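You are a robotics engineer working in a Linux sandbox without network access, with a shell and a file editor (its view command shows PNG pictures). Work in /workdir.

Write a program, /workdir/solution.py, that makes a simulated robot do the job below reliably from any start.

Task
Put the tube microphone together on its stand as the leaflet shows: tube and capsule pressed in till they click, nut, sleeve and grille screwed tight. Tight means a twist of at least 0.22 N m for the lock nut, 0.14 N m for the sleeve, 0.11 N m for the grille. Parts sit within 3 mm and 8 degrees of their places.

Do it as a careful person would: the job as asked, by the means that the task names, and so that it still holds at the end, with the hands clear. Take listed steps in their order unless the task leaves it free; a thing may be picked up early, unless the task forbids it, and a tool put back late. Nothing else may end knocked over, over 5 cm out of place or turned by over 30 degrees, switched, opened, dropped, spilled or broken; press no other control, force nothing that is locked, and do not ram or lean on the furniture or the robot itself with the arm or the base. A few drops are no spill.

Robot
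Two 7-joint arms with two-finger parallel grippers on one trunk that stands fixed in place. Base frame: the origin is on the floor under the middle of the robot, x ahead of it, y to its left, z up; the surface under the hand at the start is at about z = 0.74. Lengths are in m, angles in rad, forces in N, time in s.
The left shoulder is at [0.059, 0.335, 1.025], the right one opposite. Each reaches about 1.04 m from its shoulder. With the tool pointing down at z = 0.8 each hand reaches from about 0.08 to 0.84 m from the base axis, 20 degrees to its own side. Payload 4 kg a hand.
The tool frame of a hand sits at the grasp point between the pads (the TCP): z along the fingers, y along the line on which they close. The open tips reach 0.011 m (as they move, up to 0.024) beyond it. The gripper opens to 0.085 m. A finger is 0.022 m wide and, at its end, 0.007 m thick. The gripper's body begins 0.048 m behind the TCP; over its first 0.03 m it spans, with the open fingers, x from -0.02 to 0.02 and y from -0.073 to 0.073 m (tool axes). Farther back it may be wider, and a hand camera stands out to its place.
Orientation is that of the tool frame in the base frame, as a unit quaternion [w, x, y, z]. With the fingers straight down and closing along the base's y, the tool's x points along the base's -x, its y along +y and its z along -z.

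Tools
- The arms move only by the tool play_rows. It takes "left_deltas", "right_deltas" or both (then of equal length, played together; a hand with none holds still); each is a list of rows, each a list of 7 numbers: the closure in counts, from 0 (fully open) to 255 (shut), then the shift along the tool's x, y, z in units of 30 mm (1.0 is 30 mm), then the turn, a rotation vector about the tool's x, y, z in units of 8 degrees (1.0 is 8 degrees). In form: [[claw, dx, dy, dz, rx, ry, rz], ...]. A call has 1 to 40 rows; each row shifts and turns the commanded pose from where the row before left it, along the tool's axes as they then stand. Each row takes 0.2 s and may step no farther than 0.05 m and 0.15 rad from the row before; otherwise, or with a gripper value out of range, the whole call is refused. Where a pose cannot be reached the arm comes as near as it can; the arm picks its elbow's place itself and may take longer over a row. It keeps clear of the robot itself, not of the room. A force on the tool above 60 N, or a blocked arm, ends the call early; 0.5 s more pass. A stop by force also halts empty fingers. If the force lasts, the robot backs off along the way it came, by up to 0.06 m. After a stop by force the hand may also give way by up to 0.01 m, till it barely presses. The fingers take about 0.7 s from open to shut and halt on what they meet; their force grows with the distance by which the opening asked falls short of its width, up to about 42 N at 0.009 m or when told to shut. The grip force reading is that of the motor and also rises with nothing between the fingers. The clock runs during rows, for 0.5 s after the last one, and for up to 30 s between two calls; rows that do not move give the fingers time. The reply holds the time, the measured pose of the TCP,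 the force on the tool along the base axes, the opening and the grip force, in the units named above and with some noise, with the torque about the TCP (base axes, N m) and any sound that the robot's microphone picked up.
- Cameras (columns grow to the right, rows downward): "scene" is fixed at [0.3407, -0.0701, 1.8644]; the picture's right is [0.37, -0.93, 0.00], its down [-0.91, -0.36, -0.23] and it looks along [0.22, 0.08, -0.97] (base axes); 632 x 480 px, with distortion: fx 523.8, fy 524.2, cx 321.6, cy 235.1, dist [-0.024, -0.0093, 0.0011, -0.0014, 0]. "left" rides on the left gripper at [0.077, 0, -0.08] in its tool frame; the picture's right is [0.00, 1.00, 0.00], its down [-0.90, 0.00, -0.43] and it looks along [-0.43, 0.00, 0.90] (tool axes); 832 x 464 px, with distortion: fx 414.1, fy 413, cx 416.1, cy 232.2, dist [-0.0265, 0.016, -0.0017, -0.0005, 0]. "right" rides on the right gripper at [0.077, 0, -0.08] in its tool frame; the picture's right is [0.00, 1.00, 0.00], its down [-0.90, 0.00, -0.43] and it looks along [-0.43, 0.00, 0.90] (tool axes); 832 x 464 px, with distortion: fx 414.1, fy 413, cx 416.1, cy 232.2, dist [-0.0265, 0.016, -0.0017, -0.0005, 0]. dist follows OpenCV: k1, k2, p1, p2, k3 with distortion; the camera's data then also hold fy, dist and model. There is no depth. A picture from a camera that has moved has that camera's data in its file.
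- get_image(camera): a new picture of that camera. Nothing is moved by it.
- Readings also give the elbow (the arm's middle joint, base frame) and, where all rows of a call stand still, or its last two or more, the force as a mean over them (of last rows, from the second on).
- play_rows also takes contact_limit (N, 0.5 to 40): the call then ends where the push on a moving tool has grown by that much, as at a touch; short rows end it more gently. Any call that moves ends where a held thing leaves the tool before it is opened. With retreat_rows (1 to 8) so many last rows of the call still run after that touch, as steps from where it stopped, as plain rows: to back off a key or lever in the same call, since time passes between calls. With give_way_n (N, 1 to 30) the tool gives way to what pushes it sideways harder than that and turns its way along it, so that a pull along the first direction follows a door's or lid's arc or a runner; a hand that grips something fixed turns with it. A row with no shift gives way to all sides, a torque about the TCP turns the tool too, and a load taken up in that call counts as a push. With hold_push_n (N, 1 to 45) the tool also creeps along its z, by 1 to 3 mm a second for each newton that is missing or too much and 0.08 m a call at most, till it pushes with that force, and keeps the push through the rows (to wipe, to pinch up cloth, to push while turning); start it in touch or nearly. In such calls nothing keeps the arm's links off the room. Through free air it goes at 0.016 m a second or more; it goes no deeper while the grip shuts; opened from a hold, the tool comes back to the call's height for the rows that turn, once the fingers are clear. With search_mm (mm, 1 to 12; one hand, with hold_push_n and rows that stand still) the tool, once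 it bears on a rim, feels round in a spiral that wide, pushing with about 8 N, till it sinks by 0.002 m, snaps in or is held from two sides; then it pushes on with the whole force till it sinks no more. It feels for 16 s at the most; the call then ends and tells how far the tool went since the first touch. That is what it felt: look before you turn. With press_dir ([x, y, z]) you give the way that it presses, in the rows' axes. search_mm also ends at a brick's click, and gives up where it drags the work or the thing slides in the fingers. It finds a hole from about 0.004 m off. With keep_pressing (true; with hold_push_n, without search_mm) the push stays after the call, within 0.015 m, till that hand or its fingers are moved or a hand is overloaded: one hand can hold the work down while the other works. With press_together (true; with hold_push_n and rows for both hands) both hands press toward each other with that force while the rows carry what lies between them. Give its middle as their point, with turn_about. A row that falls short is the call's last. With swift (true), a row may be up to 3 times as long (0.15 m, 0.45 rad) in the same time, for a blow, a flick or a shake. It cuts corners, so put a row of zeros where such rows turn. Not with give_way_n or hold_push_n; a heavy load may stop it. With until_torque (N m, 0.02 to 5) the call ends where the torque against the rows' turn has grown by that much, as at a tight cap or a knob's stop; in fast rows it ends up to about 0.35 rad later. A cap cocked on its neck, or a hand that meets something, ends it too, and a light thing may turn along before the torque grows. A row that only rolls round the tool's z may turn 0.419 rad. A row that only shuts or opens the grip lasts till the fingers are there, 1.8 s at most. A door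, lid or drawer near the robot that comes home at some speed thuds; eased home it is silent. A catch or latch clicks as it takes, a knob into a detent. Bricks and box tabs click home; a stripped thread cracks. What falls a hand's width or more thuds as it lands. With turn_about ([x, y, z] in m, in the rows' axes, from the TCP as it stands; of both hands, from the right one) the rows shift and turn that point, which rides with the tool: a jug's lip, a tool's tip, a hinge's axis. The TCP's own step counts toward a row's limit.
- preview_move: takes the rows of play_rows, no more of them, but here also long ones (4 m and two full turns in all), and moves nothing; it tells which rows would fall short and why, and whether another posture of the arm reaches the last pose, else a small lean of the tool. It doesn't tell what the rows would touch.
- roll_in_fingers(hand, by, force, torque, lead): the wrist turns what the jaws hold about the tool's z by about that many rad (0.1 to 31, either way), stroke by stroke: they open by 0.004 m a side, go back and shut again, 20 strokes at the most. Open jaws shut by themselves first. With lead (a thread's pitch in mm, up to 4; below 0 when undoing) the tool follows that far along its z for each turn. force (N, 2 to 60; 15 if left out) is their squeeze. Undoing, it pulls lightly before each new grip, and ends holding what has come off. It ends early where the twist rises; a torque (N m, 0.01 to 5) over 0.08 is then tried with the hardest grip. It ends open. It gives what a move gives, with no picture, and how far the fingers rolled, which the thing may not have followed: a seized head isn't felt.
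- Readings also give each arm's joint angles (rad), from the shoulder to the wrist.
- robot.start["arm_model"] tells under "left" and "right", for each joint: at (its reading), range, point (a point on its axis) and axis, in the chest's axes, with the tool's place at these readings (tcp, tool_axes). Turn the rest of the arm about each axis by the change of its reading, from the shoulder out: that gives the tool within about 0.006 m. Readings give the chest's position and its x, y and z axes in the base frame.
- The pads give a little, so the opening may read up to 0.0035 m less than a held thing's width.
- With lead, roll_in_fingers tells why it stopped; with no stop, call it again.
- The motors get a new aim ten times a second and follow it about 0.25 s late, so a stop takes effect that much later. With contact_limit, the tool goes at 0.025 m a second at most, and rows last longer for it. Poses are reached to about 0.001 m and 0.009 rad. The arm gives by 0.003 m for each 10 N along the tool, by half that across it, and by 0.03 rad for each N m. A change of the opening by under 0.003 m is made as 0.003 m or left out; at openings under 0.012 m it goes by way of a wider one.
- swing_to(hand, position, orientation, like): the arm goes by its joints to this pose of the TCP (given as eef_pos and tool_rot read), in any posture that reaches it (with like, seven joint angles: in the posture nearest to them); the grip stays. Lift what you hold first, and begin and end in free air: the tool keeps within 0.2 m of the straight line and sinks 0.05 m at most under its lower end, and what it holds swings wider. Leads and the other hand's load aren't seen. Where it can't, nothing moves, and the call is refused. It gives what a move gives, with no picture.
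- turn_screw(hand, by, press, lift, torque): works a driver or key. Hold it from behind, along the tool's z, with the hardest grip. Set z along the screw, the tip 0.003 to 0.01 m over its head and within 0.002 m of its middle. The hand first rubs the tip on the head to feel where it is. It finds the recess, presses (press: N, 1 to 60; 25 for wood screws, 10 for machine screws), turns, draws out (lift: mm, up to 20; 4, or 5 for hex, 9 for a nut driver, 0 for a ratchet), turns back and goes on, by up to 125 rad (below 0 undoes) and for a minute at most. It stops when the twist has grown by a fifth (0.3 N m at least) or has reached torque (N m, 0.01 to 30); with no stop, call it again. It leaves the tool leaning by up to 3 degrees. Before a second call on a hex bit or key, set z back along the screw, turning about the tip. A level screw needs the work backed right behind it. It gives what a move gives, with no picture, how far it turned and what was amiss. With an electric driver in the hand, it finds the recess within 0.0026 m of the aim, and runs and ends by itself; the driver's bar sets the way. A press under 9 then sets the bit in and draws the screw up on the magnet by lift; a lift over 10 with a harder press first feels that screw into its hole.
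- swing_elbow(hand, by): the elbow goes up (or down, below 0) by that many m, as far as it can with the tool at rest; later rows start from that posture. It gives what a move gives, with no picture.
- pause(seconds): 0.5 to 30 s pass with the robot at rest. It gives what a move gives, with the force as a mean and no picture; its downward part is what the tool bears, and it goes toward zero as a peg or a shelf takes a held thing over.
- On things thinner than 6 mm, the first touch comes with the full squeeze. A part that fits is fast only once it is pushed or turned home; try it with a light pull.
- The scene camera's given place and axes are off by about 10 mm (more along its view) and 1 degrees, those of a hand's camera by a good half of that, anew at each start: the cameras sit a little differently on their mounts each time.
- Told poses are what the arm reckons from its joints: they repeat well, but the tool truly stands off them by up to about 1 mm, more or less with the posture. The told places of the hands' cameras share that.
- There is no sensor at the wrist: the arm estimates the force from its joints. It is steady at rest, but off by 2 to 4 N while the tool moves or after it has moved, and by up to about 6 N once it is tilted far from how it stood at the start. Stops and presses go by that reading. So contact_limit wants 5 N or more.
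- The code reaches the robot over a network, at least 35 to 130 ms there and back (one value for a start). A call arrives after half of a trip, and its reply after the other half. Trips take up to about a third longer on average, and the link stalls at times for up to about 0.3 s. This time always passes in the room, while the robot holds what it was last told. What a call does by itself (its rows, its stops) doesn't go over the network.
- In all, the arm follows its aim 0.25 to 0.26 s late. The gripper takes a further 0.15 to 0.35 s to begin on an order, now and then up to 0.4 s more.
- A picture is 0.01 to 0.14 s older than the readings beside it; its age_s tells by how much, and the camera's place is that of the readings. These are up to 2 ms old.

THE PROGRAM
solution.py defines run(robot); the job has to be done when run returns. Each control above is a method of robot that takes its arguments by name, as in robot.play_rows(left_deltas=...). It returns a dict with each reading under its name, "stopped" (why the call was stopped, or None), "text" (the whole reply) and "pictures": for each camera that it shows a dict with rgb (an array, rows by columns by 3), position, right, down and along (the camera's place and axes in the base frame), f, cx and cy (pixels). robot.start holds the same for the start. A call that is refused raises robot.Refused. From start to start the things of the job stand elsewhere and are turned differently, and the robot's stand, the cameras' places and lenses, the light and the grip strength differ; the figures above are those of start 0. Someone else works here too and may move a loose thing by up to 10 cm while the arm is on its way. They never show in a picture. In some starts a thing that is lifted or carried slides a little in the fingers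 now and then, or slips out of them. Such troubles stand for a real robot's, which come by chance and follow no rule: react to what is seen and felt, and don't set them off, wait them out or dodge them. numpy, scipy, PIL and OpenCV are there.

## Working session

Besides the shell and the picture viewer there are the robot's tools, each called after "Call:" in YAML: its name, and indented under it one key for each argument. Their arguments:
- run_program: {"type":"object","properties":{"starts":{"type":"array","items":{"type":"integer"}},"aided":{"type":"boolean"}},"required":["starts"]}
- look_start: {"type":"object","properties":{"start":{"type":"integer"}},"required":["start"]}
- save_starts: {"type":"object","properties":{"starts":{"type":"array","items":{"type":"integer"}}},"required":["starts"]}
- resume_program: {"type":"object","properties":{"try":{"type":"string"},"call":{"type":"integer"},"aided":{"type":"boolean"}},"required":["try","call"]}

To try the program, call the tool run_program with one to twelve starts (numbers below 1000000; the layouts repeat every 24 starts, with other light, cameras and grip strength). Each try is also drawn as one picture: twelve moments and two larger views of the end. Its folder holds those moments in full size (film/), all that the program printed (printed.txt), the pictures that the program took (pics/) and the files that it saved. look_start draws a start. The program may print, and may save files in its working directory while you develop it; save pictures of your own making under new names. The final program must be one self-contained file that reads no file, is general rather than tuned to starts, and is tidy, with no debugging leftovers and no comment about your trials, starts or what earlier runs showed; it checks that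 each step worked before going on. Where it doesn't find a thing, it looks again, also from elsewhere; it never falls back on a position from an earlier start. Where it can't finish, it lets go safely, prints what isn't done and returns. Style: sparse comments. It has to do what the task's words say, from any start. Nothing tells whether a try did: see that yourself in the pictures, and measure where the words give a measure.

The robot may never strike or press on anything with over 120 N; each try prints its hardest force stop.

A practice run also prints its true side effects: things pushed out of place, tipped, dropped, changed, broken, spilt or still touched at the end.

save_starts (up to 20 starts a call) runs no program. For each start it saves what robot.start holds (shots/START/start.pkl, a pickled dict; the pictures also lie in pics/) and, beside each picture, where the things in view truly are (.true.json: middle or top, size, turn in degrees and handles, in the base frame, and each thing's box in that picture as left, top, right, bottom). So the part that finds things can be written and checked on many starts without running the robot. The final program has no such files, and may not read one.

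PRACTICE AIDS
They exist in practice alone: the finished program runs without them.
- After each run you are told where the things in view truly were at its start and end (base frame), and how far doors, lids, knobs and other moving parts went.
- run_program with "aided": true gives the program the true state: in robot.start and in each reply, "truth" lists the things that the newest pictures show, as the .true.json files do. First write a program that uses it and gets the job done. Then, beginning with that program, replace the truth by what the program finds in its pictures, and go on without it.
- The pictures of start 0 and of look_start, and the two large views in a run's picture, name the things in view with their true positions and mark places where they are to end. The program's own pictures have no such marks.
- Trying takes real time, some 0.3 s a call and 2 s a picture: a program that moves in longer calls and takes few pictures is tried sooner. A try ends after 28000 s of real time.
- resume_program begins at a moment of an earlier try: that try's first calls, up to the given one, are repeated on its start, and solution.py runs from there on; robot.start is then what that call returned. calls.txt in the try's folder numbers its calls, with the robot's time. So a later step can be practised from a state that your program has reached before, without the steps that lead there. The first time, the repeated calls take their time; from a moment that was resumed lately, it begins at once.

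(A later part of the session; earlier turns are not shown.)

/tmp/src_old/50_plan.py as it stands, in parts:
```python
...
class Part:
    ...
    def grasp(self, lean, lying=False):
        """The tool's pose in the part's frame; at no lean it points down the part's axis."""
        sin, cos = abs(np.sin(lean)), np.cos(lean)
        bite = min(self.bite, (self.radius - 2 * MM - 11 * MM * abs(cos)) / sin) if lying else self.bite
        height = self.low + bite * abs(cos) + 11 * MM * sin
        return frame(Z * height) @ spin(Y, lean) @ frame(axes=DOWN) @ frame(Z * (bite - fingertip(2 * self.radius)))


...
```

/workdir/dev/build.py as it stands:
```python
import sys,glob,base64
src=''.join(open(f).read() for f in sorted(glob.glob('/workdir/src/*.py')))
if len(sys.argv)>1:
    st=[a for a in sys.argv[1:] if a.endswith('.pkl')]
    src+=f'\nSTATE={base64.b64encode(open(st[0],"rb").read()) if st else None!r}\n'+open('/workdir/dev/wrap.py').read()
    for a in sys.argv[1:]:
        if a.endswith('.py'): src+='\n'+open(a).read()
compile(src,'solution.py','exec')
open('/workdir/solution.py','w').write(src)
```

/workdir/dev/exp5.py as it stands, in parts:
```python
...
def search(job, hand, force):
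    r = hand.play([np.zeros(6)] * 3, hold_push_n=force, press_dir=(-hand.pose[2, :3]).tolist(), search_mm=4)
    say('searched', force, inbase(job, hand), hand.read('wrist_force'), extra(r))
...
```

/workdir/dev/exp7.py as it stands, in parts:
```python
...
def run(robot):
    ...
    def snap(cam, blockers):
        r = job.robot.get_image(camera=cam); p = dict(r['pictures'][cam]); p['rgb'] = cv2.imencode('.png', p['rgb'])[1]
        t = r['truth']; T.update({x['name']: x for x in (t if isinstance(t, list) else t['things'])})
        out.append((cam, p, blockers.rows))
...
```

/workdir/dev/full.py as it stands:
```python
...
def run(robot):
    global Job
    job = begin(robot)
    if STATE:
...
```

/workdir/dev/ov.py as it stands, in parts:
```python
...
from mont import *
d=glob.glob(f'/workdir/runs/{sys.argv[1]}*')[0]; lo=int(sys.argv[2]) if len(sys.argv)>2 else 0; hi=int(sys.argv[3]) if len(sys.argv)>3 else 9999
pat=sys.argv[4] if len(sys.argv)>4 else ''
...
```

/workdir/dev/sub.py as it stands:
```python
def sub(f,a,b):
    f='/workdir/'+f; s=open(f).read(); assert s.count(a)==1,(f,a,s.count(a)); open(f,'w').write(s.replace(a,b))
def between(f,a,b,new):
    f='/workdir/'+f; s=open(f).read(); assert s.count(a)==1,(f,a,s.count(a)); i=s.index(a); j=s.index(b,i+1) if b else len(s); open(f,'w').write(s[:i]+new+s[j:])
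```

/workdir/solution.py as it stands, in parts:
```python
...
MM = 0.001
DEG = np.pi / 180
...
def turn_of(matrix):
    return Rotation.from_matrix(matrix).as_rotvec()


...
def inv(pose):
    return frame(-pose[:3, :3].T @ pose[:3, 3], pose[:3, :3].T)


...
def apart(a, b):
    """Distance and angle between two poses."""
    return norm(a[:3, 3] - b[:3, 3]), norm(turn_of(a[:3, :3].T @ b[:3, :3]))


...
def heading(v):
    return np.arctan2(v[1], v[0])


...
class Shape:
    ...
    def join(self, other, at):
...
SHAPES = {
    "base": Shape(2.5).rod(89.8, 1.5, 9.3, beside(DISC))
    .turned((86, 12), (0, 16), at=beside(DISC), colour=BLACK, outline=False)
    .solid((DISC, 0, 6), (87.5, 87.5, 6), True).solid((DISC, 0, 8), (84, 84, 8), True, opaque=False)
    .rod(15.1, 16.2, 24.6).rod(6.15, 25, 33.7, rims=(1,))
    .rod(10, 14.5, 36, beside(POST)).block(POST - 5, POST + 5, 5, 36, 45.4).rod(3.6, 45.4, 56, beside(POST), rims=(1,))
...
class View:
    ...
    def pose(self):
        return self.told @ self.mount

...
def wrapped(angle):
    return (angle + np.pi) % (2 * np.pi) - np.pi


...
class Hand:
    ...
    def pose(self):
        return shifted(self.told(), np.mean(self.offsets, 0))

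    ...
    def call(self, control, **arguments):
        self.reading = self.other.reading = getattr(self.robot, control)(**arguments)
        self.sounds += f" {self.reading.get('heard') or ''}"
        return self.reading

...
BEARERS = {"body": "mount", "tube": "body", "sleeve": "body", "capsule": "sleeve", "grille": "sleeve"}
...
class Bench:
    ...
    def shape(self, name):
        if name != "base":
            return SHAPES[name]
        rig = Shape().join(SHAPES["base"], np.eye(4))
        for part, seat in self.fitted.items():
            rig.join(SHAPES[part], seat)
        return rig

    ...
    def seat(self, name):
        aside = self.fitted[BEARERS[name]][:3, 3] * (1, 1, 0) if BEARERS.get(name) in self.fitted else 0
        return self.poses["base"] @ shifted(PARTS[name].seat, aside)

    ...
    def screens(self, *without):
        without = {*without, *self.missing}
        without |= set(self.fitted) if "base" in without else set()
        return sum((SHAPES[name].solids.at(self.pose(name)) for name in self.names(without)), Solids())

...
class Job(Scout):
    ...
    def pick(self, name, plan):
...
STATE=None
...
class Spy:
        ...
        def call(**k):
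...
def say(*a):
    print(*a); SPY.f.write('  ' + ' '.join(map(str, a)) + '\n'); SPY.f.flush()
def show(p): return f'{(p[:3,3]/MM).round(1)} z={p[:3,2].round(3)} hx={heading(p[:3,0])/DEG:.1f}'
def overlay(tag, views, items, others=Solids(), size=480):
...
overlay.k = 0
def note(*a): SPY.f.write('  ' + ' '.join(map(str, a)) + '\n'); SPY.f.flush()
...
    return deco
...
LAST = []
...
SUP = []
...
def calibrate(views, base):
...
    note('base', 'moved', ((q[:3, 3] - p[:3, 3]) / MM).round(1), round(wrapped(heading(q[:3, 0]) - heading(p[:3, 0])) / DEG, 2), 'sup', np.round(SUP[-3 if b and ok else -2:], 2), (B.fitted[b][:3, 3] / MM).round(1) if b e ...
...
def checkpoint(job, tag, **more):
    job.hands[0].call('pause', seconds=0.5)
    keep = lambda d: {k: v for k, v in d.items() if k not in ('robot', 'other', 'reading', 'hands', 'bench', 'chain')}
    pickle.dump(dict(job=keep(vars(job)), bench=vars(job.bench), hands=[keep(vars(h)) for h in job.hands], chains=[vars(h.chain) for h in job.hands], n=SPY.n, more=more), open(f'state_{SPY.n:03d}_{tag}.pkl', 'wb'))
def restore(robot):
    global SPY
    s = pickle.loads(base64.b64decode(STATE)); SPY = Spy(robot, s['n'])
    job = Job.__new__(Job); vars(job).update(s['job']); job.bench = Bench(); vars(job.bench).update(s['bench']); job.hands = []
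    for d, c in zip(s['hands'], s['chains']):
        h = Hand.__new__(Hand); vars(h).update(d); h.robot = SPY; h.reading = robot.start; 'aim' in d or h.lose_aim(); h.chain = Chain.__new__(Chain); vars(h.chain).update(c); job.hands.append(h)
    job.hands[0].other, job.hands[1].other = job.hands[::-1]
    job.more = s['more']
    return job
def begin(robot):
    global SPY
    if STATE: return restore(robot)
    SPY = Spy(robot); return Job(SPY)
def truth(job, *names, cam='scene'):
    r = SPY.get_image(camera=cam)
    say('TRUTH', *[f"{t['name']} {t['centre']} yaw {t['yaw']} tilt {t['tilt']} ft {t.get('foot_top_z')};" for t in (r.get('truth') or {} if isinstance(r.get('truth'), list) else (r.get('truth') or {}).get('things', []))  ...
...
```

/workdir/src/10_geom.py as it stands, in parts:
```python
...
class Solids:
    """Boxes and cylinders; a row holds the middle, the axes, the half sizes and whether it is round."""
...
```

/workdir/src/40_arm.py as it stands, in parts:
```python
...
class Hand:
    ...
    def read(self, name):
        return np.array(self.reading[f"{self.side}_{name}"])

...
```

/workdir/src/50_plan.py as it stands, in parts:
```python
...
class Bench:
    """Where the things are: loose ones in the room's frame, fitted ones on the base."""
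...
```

```bash
cd /workdir/dev && python3 - <<'E'
from sub import *
between('dev/wrap.py','_fit = Job.fit','def checkpoint','''def note(*a): SPY.f.write('  ' + ' '.join(map(str, a)) + '\\n'); SPY.f.flush()
def patch(cls, name):
    def deco(f):
        old = getattr(cls, name); setattr(cls, name, lambda self, *a, **k: f(old, self, *a, **k))
    return deco
def sg(s): return f'sup {s.support:.2f} col {s.colour:.2f}' + ('' if s.credible else ' NO')
LAST = []
_best_of = best_of
def best_of(s): b = _best_of(s); LAST[:] = [b, list(s)]; return b
_refine = refine
SUP = []
def refine(*a, **k): r = _refine(*a, **k); SUP.append(r[1]); del SUP[:-5]; return r
_calibrate = calibrate
def calibrate(views, base):
    r = _calibrate(views, base); note('calibrate', (r[0][:3, 3] / MM).round(1), (turn_of(r[0][:3, :3]) / DEG).round(2), show(r[1]), round(r[2], 2)); return r
@patch(Job, 'hunt')
def _(old, self, name, views, upset):
    s = old(self, name, views, upset); note('hunt', name, s.pose is not None and show(s.pose), sg(s)); return s
@patch(Job, 'spot')
def _(old, self, name, view, *a, **k):
    p = self.bench.poses[name]; ok = old(self, name, view, *a, **k); s = LAST[0]
    note('spot', name, show(s.pose), 'moved', ((s.pose[:3, 3] - p[:3, 3]) / MM).round(1), round(apart(s.pose, p)[1] / DEG, 1), sg(s), [round(x.support, 2) for x in LAST[1]])
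    overlay('spot_' + name, [view], [(self.bench.shape(name), s.pose)], self.bench.screens(name)); return ok
@patch(Job, 'fit_held')
def _(old, self, hand, view, doubt):
    h = old(self, hand, view, doubt); d = inv(hand.held) @ h
    note('held', hand.cargo, 'slid', ((h[:3, 3] - hand.held[:3, 3]) / MM).round(1), 'turned', (turn_of(h[:3, :3] @ hand.held[:3, :3].T) / DEG).round(1), 'sup', np.round(SUP[-2:], 2))
    overlay('held_' + hand.cargo, [view], [(SHAPES[hand.cargo], view.tool @ h)], self.bench.screens()); return h
@patch(Job, 'sight_base')
def _(old, self, views, name):
    B = self.bench; p = B.poses['base']; b = BEARERS.get(name); ok = old(self, views, name); q = B.poses['base']
    note('base', 'moved', ((q[:3, 3] - p[:3, 3]) / MM).round(1), round(wrapped(heading(q[:3, 0]) - heading(p[:3, 0])) / DEG, 2), 'sup', np.round(SUP[-3 if b and ok else -2:], 2), (B.fitted[b][:3, 3] / MM).round(1) if b else '', '' if ok else 'GONE')
    overlay('base', views[-1:], [(B.shape('base'), q)], B.screens('base')); return ok
@patch(Job, 'sight_seated')
def _(old, self, name, views, askew):
    s = old(self, name, views, askew); note('seated', name, show(inv(self.bench.seat(name)) @ s.pose), sg(s), len(views), askew)
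    overlay('seated_' + name, views[-1:], [(SHAPES[name], s.pose)], self.bench.screens(name)); return s
@patch(Job, 'choose')
def _(old, self, name):
    t = _time.time(); p = old(self, name); note('plan', name, round(p.cost, 1), p.hand.side, p.grasp.key, 'direct' if p.place else 'SHIFT', f'open {p.pick.opening / MM:.0f} {_time.time() - t:.0f}s'); return p
@patch(Job, 'lower')
def _(old, self, hand, tool, *a):
    r = old(self, hand, tool, *a); note('lowered', hand.cargo, round(r / MM, 1)); return r
@patch(Job, 'stroke')
def _(old, self, plan, *a):
    r = old(self, plan, *a); note('stroke', plan.grasp.key, np.round(a[1:], 2), '->', round(r[0], 2), r[1]); return r
@patch(Job, 'recover')
def _(old, self):
    e = sys.exc_info()[1]; note('RECOVER', e); return old(self)
@patch(Job, 'work_on')
def _(old, self, name):
    checkpoint(self, name); note('==', name, f'real {_time.time() - T0:.0f}s'); return old(self, name)
@patch(Job, 'place')
def _(old, self, hand): return old(self, hand)
import sys; T0 = _time.time()
''')
sub('dev/wrap.py',"    job.hands[0].call('pause', seconds=0.5)\n","    job.hands[0].call('pause', seconds=0.5)\n")
sub('dev/wrap.py',"    say(f'checkpoint {tag} at call {SPY.n}')\n","")
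sub('dev/wrap.py',"job.robot = SPY; ","")
sub('dev/wrap.py',"job.robot.get_image","SPY.get_image")
open('/workdir/dev/full.py','w').write('''_run, _Job = run, Job
def run(robot):
    global Job
    job = begin(robot)
    if STATE:
        job.explore = lambda: None; work = job.work_on; done = list(job.done); job.done = []
        job.work_on = lambda name: name in done or work(name)
    Job = lambda robot: job
    _run(SPY); print(f'calls {SPY.n} real {_time.time() - T0:.0f}s')
''')
E
grep -n "Grasp\|grasp" wrap.py | cut -c1-100; cd /workdir; python3 dev/build.py dev/full.py && wc solution.py
```

```text
83:    t = _time.time(); p = old(self, name); note('plan', name, round(p.cost, 1), p.hand.side, p.gr
89:    r = old(self, plan, *a); note('stroke', plan.grasp.key, np.round(a[1:], 2), '->', round(r[0],
  2065  12581 103828 solution.py
```

```bash
cd /workdir/dev && python3 - <<'E'
from sub import *
sub('dev/wrap.py',"'bench', 'chain')}","'bench', 'chain', 'grasp', 'explore', 'work_on')}")
sub('dev/wrap.py',"h.reading = robot.start;","h.reading = robot.start; h.grasp = None;")
E
cd /workdir; python3 dev/build.py dev/full.py
```

```text
(no output)
```

Call:
run_program:
  starts: [18,0]

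```text
start 18: the program crashed; ended at 146 s after 35 calls; force stops 0; side effects: none; picture: runs/021_start18/film.png
truly, at the start (base frame, m): stand base middle [0.481, 0.147, 0.768], turned 90.0 degrees; rubber ring middle [0.583, 0.336, 0.745], turned -36.0 degrees; shock mount middle [0.707, 0.264, 0.751], turned -177.0 degrees; microphone body middle [0.722, 0.466, 0.763], turned 0.0 degrees; pop filter middle [0.639, -0.171, 0.851], turned -77.0 degrees; lock nut middle [0.492, 0.519, 0.749], turned 47.0 degrees; vacuum tube middle [0.456, -0.269, 0.75], turned -164.0 degrees; sleeve middle [0.632, 0.021, 0.763], turned -127.0 degrees; capsule middle [0.716, 0.095, 0.752], turned 42.0 degrees; grille middle [0.44, -0.028, 0.763], turned 126.0 degrees; parts holder middle [0.571, -0.187, 0.752], turned -77.0 degrees
truly, at the end (base frame, m): stand base middle [0.481, 0.147, 0.768], turned 90.0 degrees; shock mount middle [0.707, 0.264, 0.751], turned -177.0 degrees; microphone body middle [0.722, 0.466, 0.763], turned 0.0 degrees; pop filter middle [0.639, -0.171, 0.851], turned -77.0 degrees; lock nut middle [0.492, 0.519, 0.749], turned 47.0 degrees; vacuum tube middle [0.456, -0.269, 0.75], turned -164.0 degrees; sleeve middle [0.632, 0.021, 0.763], turned -127.0 degrees; capsule middle [0.716, 0.095, 0.752], turned 42.0 degrees; grille middle [0.44, -0.028, 0.763], turned 126.0 degrees; microphone leaflet middle [0.884, 0.095, 0.873], turned -90.0 degrees; parts holder middle [0.571, -0.187, 0.752], turned -77.0 degrees
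Traceback (most recent call last):
  File "solution.py", line 2065, in run
    _run(SPY); print(f'calls {SPY.n} real {_time.time() - T0:.0f}s')
    ~~~~^^^^^
  File "solution.py", line 1929, in run
    job.assemble()
    ~~~~~~~~~~~~^^
  File "solution.py", line 1593, in assemble
    if self.work_on(name):
       ~~~~~~~~~~~~^^^^^^
  File "solution.py", line 1983, in <lambda>
    old = getattr(cls, name); setattr(cls, name, lambda self, *a, **k: f(old, self, *a, **k))
                                                                       ~^^^^^^^^^^^^^^^^^^^^
  File "solution.py", line 2031, in _
    checkpoint(self, name); note('==', name, f'real {_time.time() - T0:.0f}s'); return old(self, name)
    ~~~~~~~~~~^^^^^^^^^^^^
  File "solution.py", line 2038, in checkpoint
    pickle.dump(dict(job=keep(vars(job)), bench=vars(job.bench), hands=[keep(vars(h)) for h in job.hands], chains=[vars(h.chain) for h in job.hands], n=SPY.n, more=more), open(f'state_{SPY.n:03d}_{tag}.pkl', 'wb'))
    ~~~~~~~~~~~^^^^^^^^^^^^^^^^^^^^^^^^^^^^^^^^^^^^^^^^^^^^^^^^^^^^^^^^^^^^^^^^^^^^^^^^^^^^^^^^^^^^^^^^^^^^^^^^^^^^^^^^^^^^^^^^^^^^^^^^^^^^^^^^^^^^^^^^^^^^^^^^^^^^^^^^^^^^^^^^^^^^^^^^^^^^^^^^^^^^^^^^^^^^^^^^^^^^^^^
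_pickle.PicklingError: Can't pickle <class '<run_path>.Solids'>: import of module '<run_path>' failed

start 0: the program crashed; ended at 145 s after 35 calls; force stops 0; side effects: none; picture: runs/021_start0/film.png
truly, at the start (base frame, m): stand base middle [0.68, 0.024, 0.768], turned 169.0 degrees; rubber ring middle [0.588, 0.286, 0.745], turned -42.0 degrees; shock mount middle [0.708, 0.333, 0.751], turned -118.0 degrees; microphone body middle [0.872, 0.446, 0.763], turned 77.0 degrees; pop filter middle [0.763, -0.168, 0.851], turned -94.0 degrees; lock nut middle [0.572, 0.17, 0.749], turned 61.0 degrees; vacuum tube middle [0.52, -0.154, 0.75], turned 16.0 degrees; sleeve middle [0.694, -0.308, 0.763], turned 126.0 degrees; capsule middle [0.541, -0.2, 0.752], turned -109.0 degrees; grille middle [0.524, 0.059, 0.763], turned 101.0 degrees
truly, at the end (base frame, m): stand base middle [0.68, 0.024, 0.768], turned 169.0 degrees; rubber ring middle [0.588, 0.286, 0.745], turned -42.0 degrees; shock mount middle [0.708, 0.333, 0.751], turned -118.0 degrees; microphone body middle [0.872, 0.446, 0.763], turned 77.0 degrees; pop filter middle [0.763, -0.168, 0.851], turned -94.0 degrees; lock nut middle [0.572, 0.17, 0.749], turned 61.0 degrees; vacuum tube middle [0.52, -0.154, 0.75], turned 16.0 degrees; sleeve middle [0.694, -0.308, 0.763], turned 126.0 degrees; capsule middle [0.541, -0.2, 0.752], turned -109.0 degrees; grille middle [0.524, 0.059, 0.763], turned 101.0 degrees; parts holder middle [0.694, -0.163, 0.752], turned -94.0 degrees; microphone leaflet middle [0.934, 0.095, 0.873], turned -90.0 degrees
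Traceback (most recent call last):
  File "solution.py", line 2065, in run
    _run(SPY); print(f'calls {SPY.n} real {_time.time() - T0:.0f}s')
    ~~~~^^^^^
  File "solution.py", line 1929, in run
    job.assemble()
    ~~~~~~~~~~~~^^
  File "solution.py", line 1593, in assemble
    if self.work_on(name):
       ~~~~~~~~~~~~^^^^^^
  File "solution.py", line 1983, in <lambda>
    old = getattr(cls, name); setattr(cls, name, lambda self, *a, **k: f(old, self, *a, **k))
                                                                       ~^^^^^^^^^^^^^^^^^^^^
  File "solution.py", line 2031, in _
    checkpoint(self, name); note('==', name, f'real {_time.time() - T0:.0f}s'); return old(self, name)
    ~~~~~~~~~~^^^^^^^^^^^^
  File "solution.py", line 2038, in checkpoint
    pickle.dump(dict(job=keep(vars(job)), bench=vars(job.bench), hands=[keep(vars(h)) for h in job.hands], chains=[vars(h.chain) for h in job.hands], n=SPY.n, more=more), open(f'state_{SPY.n:03d}_{tag}.pkl', 'wb'))
    ~~~~~~~~~~~^^^^^^^^^^^^^^^^^^^^^^^^^^^^^^^^^^^^^^^^^^^^^^^^^^^^^^^^^^^^^^^^^^^^^^^^^^^^^^^^^^^^^^^^^^^^^^^^^^^^^^^^^^^^^^^^^^^^^^^^^^^^^^^^^^^^^^^^^^^^^^^^^^^^^^^^^^^^^^^^^^^^^^^^^^^^^^^^^^^^^^^^^^^^^^^^^^^^^^^
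_pickle.PicklingError: Can't pickle <class '<run_path>.Solids'>: import of module '<run_path>' failed
```

```bash
cd /workdir/dev && python3 - <<'E'
from sub import *
sub('dev/wrap.py',"'grasp', 'explore',","'grasp', 'unexplored', 'explore',")
sub('dev/wrap.py',"job.bench = Bench();","job.bench = Bench(); job.unexplored = Solids();")
E
cd /workdir; python3 dev/build.py dev/full.py; grep -v "^#" runs/021_start18/log.txt | cut -c1-150
```

```text
  calibrate [ 1.3  2.9 -8.2] [ 0.37 -0.21  0.  ] [495.3 147.  739.5] z=[ 0. -0.  1.] hx=-179.7 0.56
  calibrate [ 1.2  6.8 -6.1] [0.29 0.24 0.74] [492.1 148.8 741.3] z=[ 0. -0.  1.] hx=-179.5 0.48
  hunt holder [ 637.4 -169.   739.6] z=[ 0. -0.  1.] hx=13.3 sup 0.54 col 0.96
  hunt filter [ 638.6 -168.8  743.7] z=[-0.    -0.002  1.   ] hx=13.3 sup 0.41 col 0.59
  hunt leaflet [790.4  96.6 741. ] z=[0. 0. 1.] hx=-0.2 sup 0.42 col 0.92
  hunt sleeve [656.3  57.1 763.6] z=[-0.603 -0.798 -0.   ] hx=-129.3 sup 0.31 col 0.90
  hunt ring [583.9 335.9 739.9] z=[ 0. -0.  1.] hx=-0.0 sup 0.47 col 0.85
  hunt mount [707.1 280.1 739.8] z=[0. 0. 1.] hx=-86.6 sup 0.31 col 0.86
  hunt body [722.6 466.4 740.1] z=[0. 0. 1.] hx=0.0 sup 0.30 col 0.89
  hunt grille [455.5 -49.4 763.3] z=[-0.594  0.805  0.   ] hx=-54.1 sup 0.45 col 0.98
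  hunt capsule [725.4 106.3 752.3] z=[-0.762 -0.648  0.   ] hx=48.3 sup 0.23 col 0.81
  hunt tube [ 462.4 -295.   750.4] z=[-0.268  0.963  0.   ] hx=-73.8 sup 0.22 col 0.90
  hunt nut [493.2 519.7 740. ] z=[0. 0. 1.] hx=-0.0 sup 0.26 col 0.95
  calibrate [-0.3  5.9 -5.1] [-0.07  0.63 -0.07] [493.6 149.  740.6] z=[-0. -0.  1.] hx=-178.6 0.45
  calibrate [ 1.5  2.9 -8.2] [ 0.42 -0.25  0.05] [495.  147.3 739.7] z=[0. 0. 1.] hx=-179.8 0.52
```

Call:
run_program:
  starts: [18,0]

```text
start 18: the program ran to its end; ended at 1794 s after 683 calls; force stops 0; side effects: none; picture: runs/022_start18/film.png
truly, at the start (base frame, m): stand base middle [0.481, 0.147, 0.768], turned 90.0 degrees; rubber ring middle [0.583, 0.336, 0.745], turned -36.0 degrees; shock mount middle [0.707, 0.264, 0.751], turned -177.0 degrees; microphone body middle [0.722, 0.466, 0.763], turned 0.0 degrees; pop filter middle [0.639, -0.171, 0.851], turned -77.0 degrees; lock nut middle [0.492, 0.519, 0.749], turned 47.0 degrees; vacuum tube middle [0.456, -0.269, 0.75], turned -164.0 degrees; sleeve middle [0.632, 0.021, 0.763], turned -127.0 degrees; capsule middle [0.716, 0.095, 0.752], turned 42.0 degrees; grille middle [0.44, -0.028, 0.763], turned 126.0 degrees; parts holder middle [0.571, -0.187, 0.752], turned -77.0 degrees
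truly, at the end (base frame, m): stand base middle [0.482, 0.146, 0.768], turned 90.0 degrees; rubber ring middle [0.496, 0.146, 0.771], turned -70.0 degrees; shock mount middle [0.479, 0.145, 0.787], turned 89.0 degrees; microphone body middle [0.496, 0.146, 0.803], turned -61.0 degrees; pop filter middle [0.557, 0.15, 0.872], turned -91.0 degrees; lock nut middle [0.43, 0.146, 0.797], turned 57.0 degrees; sleeve middle [0.496, 0.146, 0.861], turned 77.0 degrees; grille middle [0.496, 0.146, 0.925], turned -144.0 degrees
ring: the fingers did not shut on it; trying again
ring: the fingers did not shut on it; trying again
ring: the fingers did not shut on it; trying again
ring: the fingers did not shut on it; trying again
ring: the fingers did not shut on it; trying again
nut: it does not get tight; trying again
tube: it is not where it was; trying again
tube: it is not where it was; trying again
tube: it is not where it was; trying again
tube: the left hand did not get to its place: stopped in row 3 (left hand): the force on the tool changed by as much as was asked; the commanded pose now lies on the row's line, as far along as the tool got; trying again
tube: it is not where it was; trying again
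capsule: the left hand did not get to its place: stopped in row 3 (left hand): the force on the tool changed by as much as was asked; the commanded pose now lies on the row's line, as far along as the tool got; trying again
The microphone is assembled.
calls 683 real 1927s

start 0: the program ran to its end; ended at 361 s after 152 calls; force stops 0; side effects: none; picture: runs/022_start0/film.png
truly, at the start (base frame, m): stand base middle [0.68, 0.024, 0.768], turned 169.0 degrees; rubber ring middle [0.588, 0.286, 0.745], turned -42.0 degrees; shock mount middle [0.708, 0.333, 0.751], turned -118.0 degrees; microphone body middle [0.872, 0.446, 0.763], turned 77.0 degrees; pop filter middle [0.763, -0.168, 0.851], turned -94.0 degrees; lock nut middle [0.572, 0.17, 0.749], turned 61.0 degrees; vacuum tube middle [0.52, -0.154, 0.75], turned 16.0 degrees; sleeve middle [0.694, -0.308, 0.763], turned 126.0 degrees; capsule middle [0.541, -0.2, 0.752], turned -109.0 degrees; grille middle [0.524, 0.059, 0.763], turned 101.0 degrees
truly, at the end (base frame, m): stand base middle [0.711, 0.115, 0.768], turned 168.0 degrees; rubber ring middle [0.589, 0.285, 0.745], turned -43.0 degrees; shock mount middle [0.708, 0.333, 0.751], turned -118.0 degrees; microphone body middle [0.872, 0.446, 0.763], turned 77.0 degrees; pop filter middle [0.763, -0.168, 0.851], turned -94.0 degrees; lock nut middle [0.572, 0.17, 0.749], turned 61.0 degrees; vacuum tube middle [0.52, -0.154, 0.75], turned 16.0 degrees; sleeve middle [0.694, -0.308, 0.763], turned 126.0 degrees; capsule middle [0.541, -0.2, 0.752], turned -109.0 degrees; grille middle [0.524, 0.059, 0.763], turned 101.0 degrees
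ring: the fingers did not shut on it; trying again
ring: the fingers did not shut on it; trying again
ring: the fingers did not shut on it; trying again
ring: the fingers did not shut on it; trying again
ring: the fingers did not shut on it; trying again
ring: the fingers did not shut on it; trying again
ring: the fingers did not shut on it; trying again
ring: the fingers did not shut on it; trying again
ring: the fingers did not shut on it; trying again
Stopped: the ring could not be fitted
Not done: rubber ring on the spigot; shock mount on the post; lock nut screwed tight; body in the cup; tube pressed in; sleeve screwed tight; capsule pressed in; grille screwed tight; pop filter in its socket
calls 152 real 311s
```

```bash
cd /workdir && cat > dev/lg.py <<'E'
import sys,re,glob
# lg.py RUN [from-regex] [n] [all]
d=glob.glob(f'/workdir/runs/{sys.argv[1]}')[0]; L=open(d+'/log.txt').read().split('\n')
pat=sys.argv[2] if len(sys.argv)>2 else '.'; n=int(sys.argv[3]) if len(sys.argv)>3 else 60; full=len(sys.argv)>4
i=next(k for k,l in enumerate(L) if re.search(pat,l)); out=[]; last=''
for l in L[i:]:
    if l.startswith('#'):
        last=l.split()[0]; ev=re.findall(r"heard: \w+|stopped[^;']*",l)
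        if 'get_image' in l or (not full and not ev): continue
        l=re.sub(r" press_dir=\[.*?\]| T=\[.*?\]| \| .*|play_rows |contact_|_n| sum| t=[\d.]+","",l) if full!=2 else l
        l=re.sub(r'\s+',' ',l).replace('-0. ','0 ').replace('0. ','0 ').replace(', ',',')
        l+=' '+' '.join(re.sub(r'stopped( in row)? ?(\d*) ?\(\w+ hand\): the',r'STOP\2',e)[:32] for e in ev)
    else: l=re.sub(r'\s+',' ',l).replace('[ ','[').replace('z=[0. 0. 1.] ','').replace('-0. ','0 ').replace('0. ','0 '); l=(last+l if 'RECOVER' in l or '==' in l else l)
    out.append(l[:170])
    if len(out)>=n: break
print('\n'.join(out))
E
python3 dev/lg.py 022_start0 "== ring" 26 all; echo; python3 dev/lg.py 022_start18 "== mount" 75
```

```text
 == ring real 163s
 plan ring 1.0 left (-10, 0) direct open 52 0s
#46 1 rows claw 99 [0 0 0 0 0 0.] pos=[0.682,0.0412,0.8596] F=[0.8,2.1,-0.5] w=0.0525 g=0.1 
#47 swing_to left pos=[0.6042,0.2906,0.8475] F=[-0.3,-0.5,-0.7] w=0.0525 g=0.0 
 hunt ring [588.2 284.8 740.4] hx=-0.0 sup 0.67 col 0.95
 spot ring [588.5 284.8 740.8] z=[0 0 1.] hx=0.0 moved [0.6 -0.4 0.2] 0.0 sup 0.68 col 0.94 [np.float64(0.68), np.float64(0.57)]
 plan ring 0.8 left (10, 0) direct open 52 0s
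#49 swing_to left pos=[0.5715,0.2856,0.8481] F=[0.8,0.5,-0.4] w=0.0525 g=0.0 
 hunt ring [588.2 284.8 740.7] hx=0.0 sup 0.57 col 0.94
 spot ring [588.3 284.8 741.3] z=[0 0 1.] hx=0.0 moved [-0.1 0 0.5] 0.0 sup 0.61 col 0.94 [np.float64(0.61), np.float64(0.49)]
 plan ring 0.8 left (10, 0) direct open 52 0s
#51 2 rows claw 99 [0 0 1.32 0 0 0 ] limit=10 pos=[0.5784,0.2855,0.8084] F=[0.4,-0.5,0.7] w=0.0525 g=0.1 
 spot ring [588.4 284.7 741.2] hx=0.0 moved [0 -0.2 -0.1] 0.0 sup 0.48 col 0.94 [np.float64(0.48)]
#53 5 rows claw 99 [ 0 0 1.34 0 0 0 ] limit=8 pos=[0.5856,0.2855,0.7693] F=[-1.0,0.1,0.8] w=0.0525 g=0.1 
#54 1 rows claw 99 [0 0 0 0 0 0.] limit=10 pos=[0.5855,0.2855,0.7692] F=[-1.1,-0.1,0.6] w=0.0525 g=0.0 
#55 1 rows claw 180 [0 0 0 0 0 0.] pos=[0.5855,0.2854,0.7694] F=[-0.9,-0.3,1.3] w=0.026 g=2.2 
#56 1 rows claw 99 [0 0 0 0 0 0.] pos=[0.5855,0.2854,0.7694] F=[-1.1,-0.2,0.7] w=0.052 g=0.1 
#56 RECOVER the fingers did not shut on it
#57 3 rows claw 99 [ 0.01 0 -1.67 0.02 0 -0.03] limit=15 pos=[0.5766,0.2853,0.8187] F=[1.7,1.0,-1.0] w=0.052 g=0.0 
#58 pause seconds=0.5 
#58 == ring real 183s
 plan ring 1.0 left (20, 0) direct open 52 1s
#59 swing_to left pos=[0.5716,0.2567,0.8454] F=[1.2,1.4,-1.5] w=0.052 g=0.0 
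 hunt ring [588.2 284.6 740.8] z=[0 0 1.] hx=-0.0 sup 0.72 col 0.94
 spot ring [588.2 284.6 741.7] z=[0 0 1.] hx=0.0 moved [-0.2 0 0.5] 0.0 sup 0.76 col 0.94 [np.float64(0.76), np.float64(0.62)]
 plan ring 0.9 left (-10, 0) direct open 52 0s

 == mount real 225s
 plan mount 0.5 left (0, 0) direct open 77 0s
 hunt mount [706.6 280.4 740.2] z=[0 0 1.] hx=-86.9 sup 0.33 col 0.93
 spot mount [706.6 280.4 740.1] hx=-86.7 moved [-0.5 0.3 0.5] 0.2 sup 0.33 col 0.92 [np.float64(0.33), np.float64(0.28)]
 plan mount 0.4 left (0, 0) direct open 77 0s
 hunt mount [706.8 280.4 740.5] z=[0 0 1.] hx=-86.7 sup 0.34 col 0.93
 spot mount [706.8 280.4 740.5] z=[0 0 1.] hx=-86.7 moved [0.2 0.1 0.3] 0.0 sup 0.34 col 0.93 [np.float64(0.34), np.float64(0.29)]
 plan mount 0.4 left (0, 0) direct open 77 0s
 hunt mount [706.8 280.3 740.3] hx=-86.5 sup 0.37 col 0.94
 spot mount [706.8 280.3 740.3] hx=-86.5 moved [0 -0.1 -0.1] 0.2 sup 0.36 col 0.94 [np.float64(0.36), np.float64(0.31)]
 plan mount 0.4 left (0, 0) direct open 77 0s
 spot mount [706.7 280.3 740.5] z=[0 0 1.] hx=-86.5 moved [-0.1 0 0.1] 0.1 sup 0.31 col 0.93 [np.float64(0.31)]
 held mount slid [0.1 -0.1 -0.5] turned [-0.2 0 -0.1] sup [0.34 0.24]
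 base moved [0.3 -0.1 0 ] 0.04 sup [0.47 0.51] 
 held mount slid [0.1 0.1 -0.1] turned [-0.2 0 -0.1] sup [0.25 0.18]
 base moved [-0.1 -0.1 0.1] -0.06 sup [0.43 0.42] 
 held mount slid [-0.1 0 0.1] turned [-0.2 0 -0.1] sup [0.22 0.19]
 base moved [0 -0.1 0 ] -0.02 sup [0.42 0.48] 
#135 20 rows claw 132 [0 0.01 0.97 0 0 0 ] limit=6 pos=[0.4942,0.1466,0.81] F=[0.7,0.1,0.7] w=0.054 g=42.8 STOP20 force on the tool changed stopped in row 20 (left hand)
 lowered mount 0.9
 seated mount [0 0.3 0.4] z=[-0.001 0.003 1. ] hx=-0.6 sup 0.26 col 0.93 1 False
#139 == nut real 284s
 plan nut 0.7 left (0, 0) direct open 52 0s
 hunt nut [493.2 519.6 740.3] z=[0 0 1.] hx=-0.0 sup 0.37 col 0.95
 spot nut [493.2 519.6 740.3] hx=-0.0 moved [-0.1 0.2 0.3] 0.0 sup 0.36 col 0.95 [np.float64(0.36), np.float64(0.31)]
 plan nut 0.7 left (0, 0) direct open 52 0s
 spot nut [493.3 519.6 740.6] hx=-0.0 moved [0 0 0.3] 0.0 sup 0.39 col 0.95 [np.float64(0.39)]
 held nut slid [0.6 -0.1 -1.7] turned [0 0 0.] sup [0.53 0.47]
 base moved [-0.1 0.4 -0.1] 0.18 sup [0.44 0.48] 
 held nut slid [-0.3 0 0.4] turned [0 0 -0.] sup [0.41 0.33]
 base moved [-0.2 -0.1 0.1] 0.01 sup [0.41 0.44] 
 held nut slid [0.1 0 -0.1] turned [0 0 -0.] sup [0.34 0.27]
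 base moved [0 0 -0.] -0.0 sup [0.4 0.43] 
#156 12 rows claw 207 [0 0 0.57 0 0 0 ] limit=6 pos=[0.4295,0.1465,0.8232] F=[0.5,-0.4,0.6] w=0.0276 g=42.4 STOP3 force on the tool changed  stopped in row 3 (left hand)
 lowered nut 8.4
 seated nut [-0.4 0.1 8.8] z=[-0.001 0.001 1. ] hx=-0.0 sup 0.27 col 0.93 1 False
 base moved [-0.2 -0.2 -0.2] -0.36 sup [0.39 0.43] 
#167 38 rows claw 135 [ 0 0 0 0 0 -0.] hold_push=5.8 until_torque=0.16 pos=[0.429,0.1463,0.8155] F=[-1.1,-1.3,0.7] w=0.028 g=42.5 STOP11 torque grew by the amount stopped
 stroke 0 [39.27 0.15 5.8 0.16] -> 0.61 True
 stroke 0 [3.14 0.05 8. 0.29] -> 1.35 False
 stroke 0 [3.14 0.05 8. 0.29] -> 1.35 False
 stroke 0 [3.14 0.05 8. 0.29] -> 1.35 False
 stroke 0 [3.14 0.05 8. 0.29] -> 1.35 False
 stroke 0 [3.14 0.05 8. 0.29] -> 1.35 False
#181 38 rows claw 135 [ 0 0 0 0 0 -0.] hold_push=5.8 until_torque=0.16 pos=[0.429,0.1468,0.8151] F=[0.7,-1.1,-0.8] w=0.0276 g=42.2 STOP9 torque grew by the amount  stoppe
 stroke 0 [19.63 0.15 5.8 0.16] -> 0.26 True
 stroke 0 [3.14 0.05 12. 0.29] -> 1.35 False
 stroke 0 [3.14 0.05 12. 0.29] -> 1.35 False
 stroke 0 [3.14 0.05 12. 0.29] -> 1.35 False
 stroke 0 [3.14 0.05 12. 0.29] -> 1.35 False
 stroke 0 [3.14 0.05 12. 0.29] -> 1.35 False
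 stroke 0 [19.63 0.15 5.8 0.16] -> 3.3 False
#197 38 rows claw 135 [ 0 0 0 0 0 -0.] hold_push=5.8 until_torque=0.16 pos=[0.4296,0.1468,0.8158] F=[0.0,-1.5,-0.1] w=0.0276 g=41.1 STOP14 torque grew by the amount stopp
 stroke 0 [16.33 0.15 5.8 0.16] -> 0.9 True
 stroke 0 [3.14 0.05 16. 0.29] -> 1.35 False
 stroke 0 [3.14 0.05 16. 0.29] -> 1.35 False
 stroke 0 [3.14 0.05 16. 0.29] -> 1.35 False
 stroke 0 [3.14 0.05 16. 0.29] -> 1.35 False
 stroke 0 [3.14 0.05 16. 0.29] -> 1.35 False
#211 RECOVER it does not get tight
#213 == nut real 591s
 base moved [0.2 -0.1 0.4] 0.18 sup [0.25 0.28] 
 seated nut [-0.3 0.2 2.6] z=[-0.002 0 1. ] hx=0.0 sup 0.37 col 0.97 2 False
 base moved [0 -0.1 -0.1] 0.15 sup [0.38 0.42] 
#225 38 rows claw 135 [ 0 0 0 0 0 -0.] hold_push=5.8 until_torque=0.16 pos=[0.4294,0.1459,0.8159] F=[0.9,-0.3,-0.3] w=0.0276 g=43.3 STOP9 torque grew by the amount  stopp
 stroke 0 [39.27 0.15 5.8 0.16] -> 0.22 True
 stroke 0 [3.14 0.05 8. 0.29] -> 1.35 False
 stroke 0 [3.14 0.05 8. 0.29] -> 1.35 False
 stroke 0 [3.14 0.05 8. 0.29] -> 1.35 False
 stroke 0 [3.14 0.05 8. 0.29] -> 1.35 False
 stroke 0 [3.14 0.05 8. 0.29] -> 1.35 False
 stroke 0 [19.63 0.15 5.8 0.16] -> 3.3 False
#241 38 rows claw 135 [ 0 0 0 0 0 -0.] hold_push=5.8 until_torque=0.16 pos=[0.4292,0.1459,0.8156] F=[0.0,0.7,-0.3] w=0.0276 g=42.7 STOP23 torque grew by the amount stoppe
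 stroke 0 [16.33 0.15 5.8 0.16] -> 2.34 True
#245 38 rows claw 135 [0 0 0 0 0 0.] hold_push=12 until_torque=0.29 pos=[0.4294,0.1462,0.8154] F=[0.2,-1.2,-0.9] w=0.0276 g=42.9 STOP8 torque grew by the amount  stopped 
```

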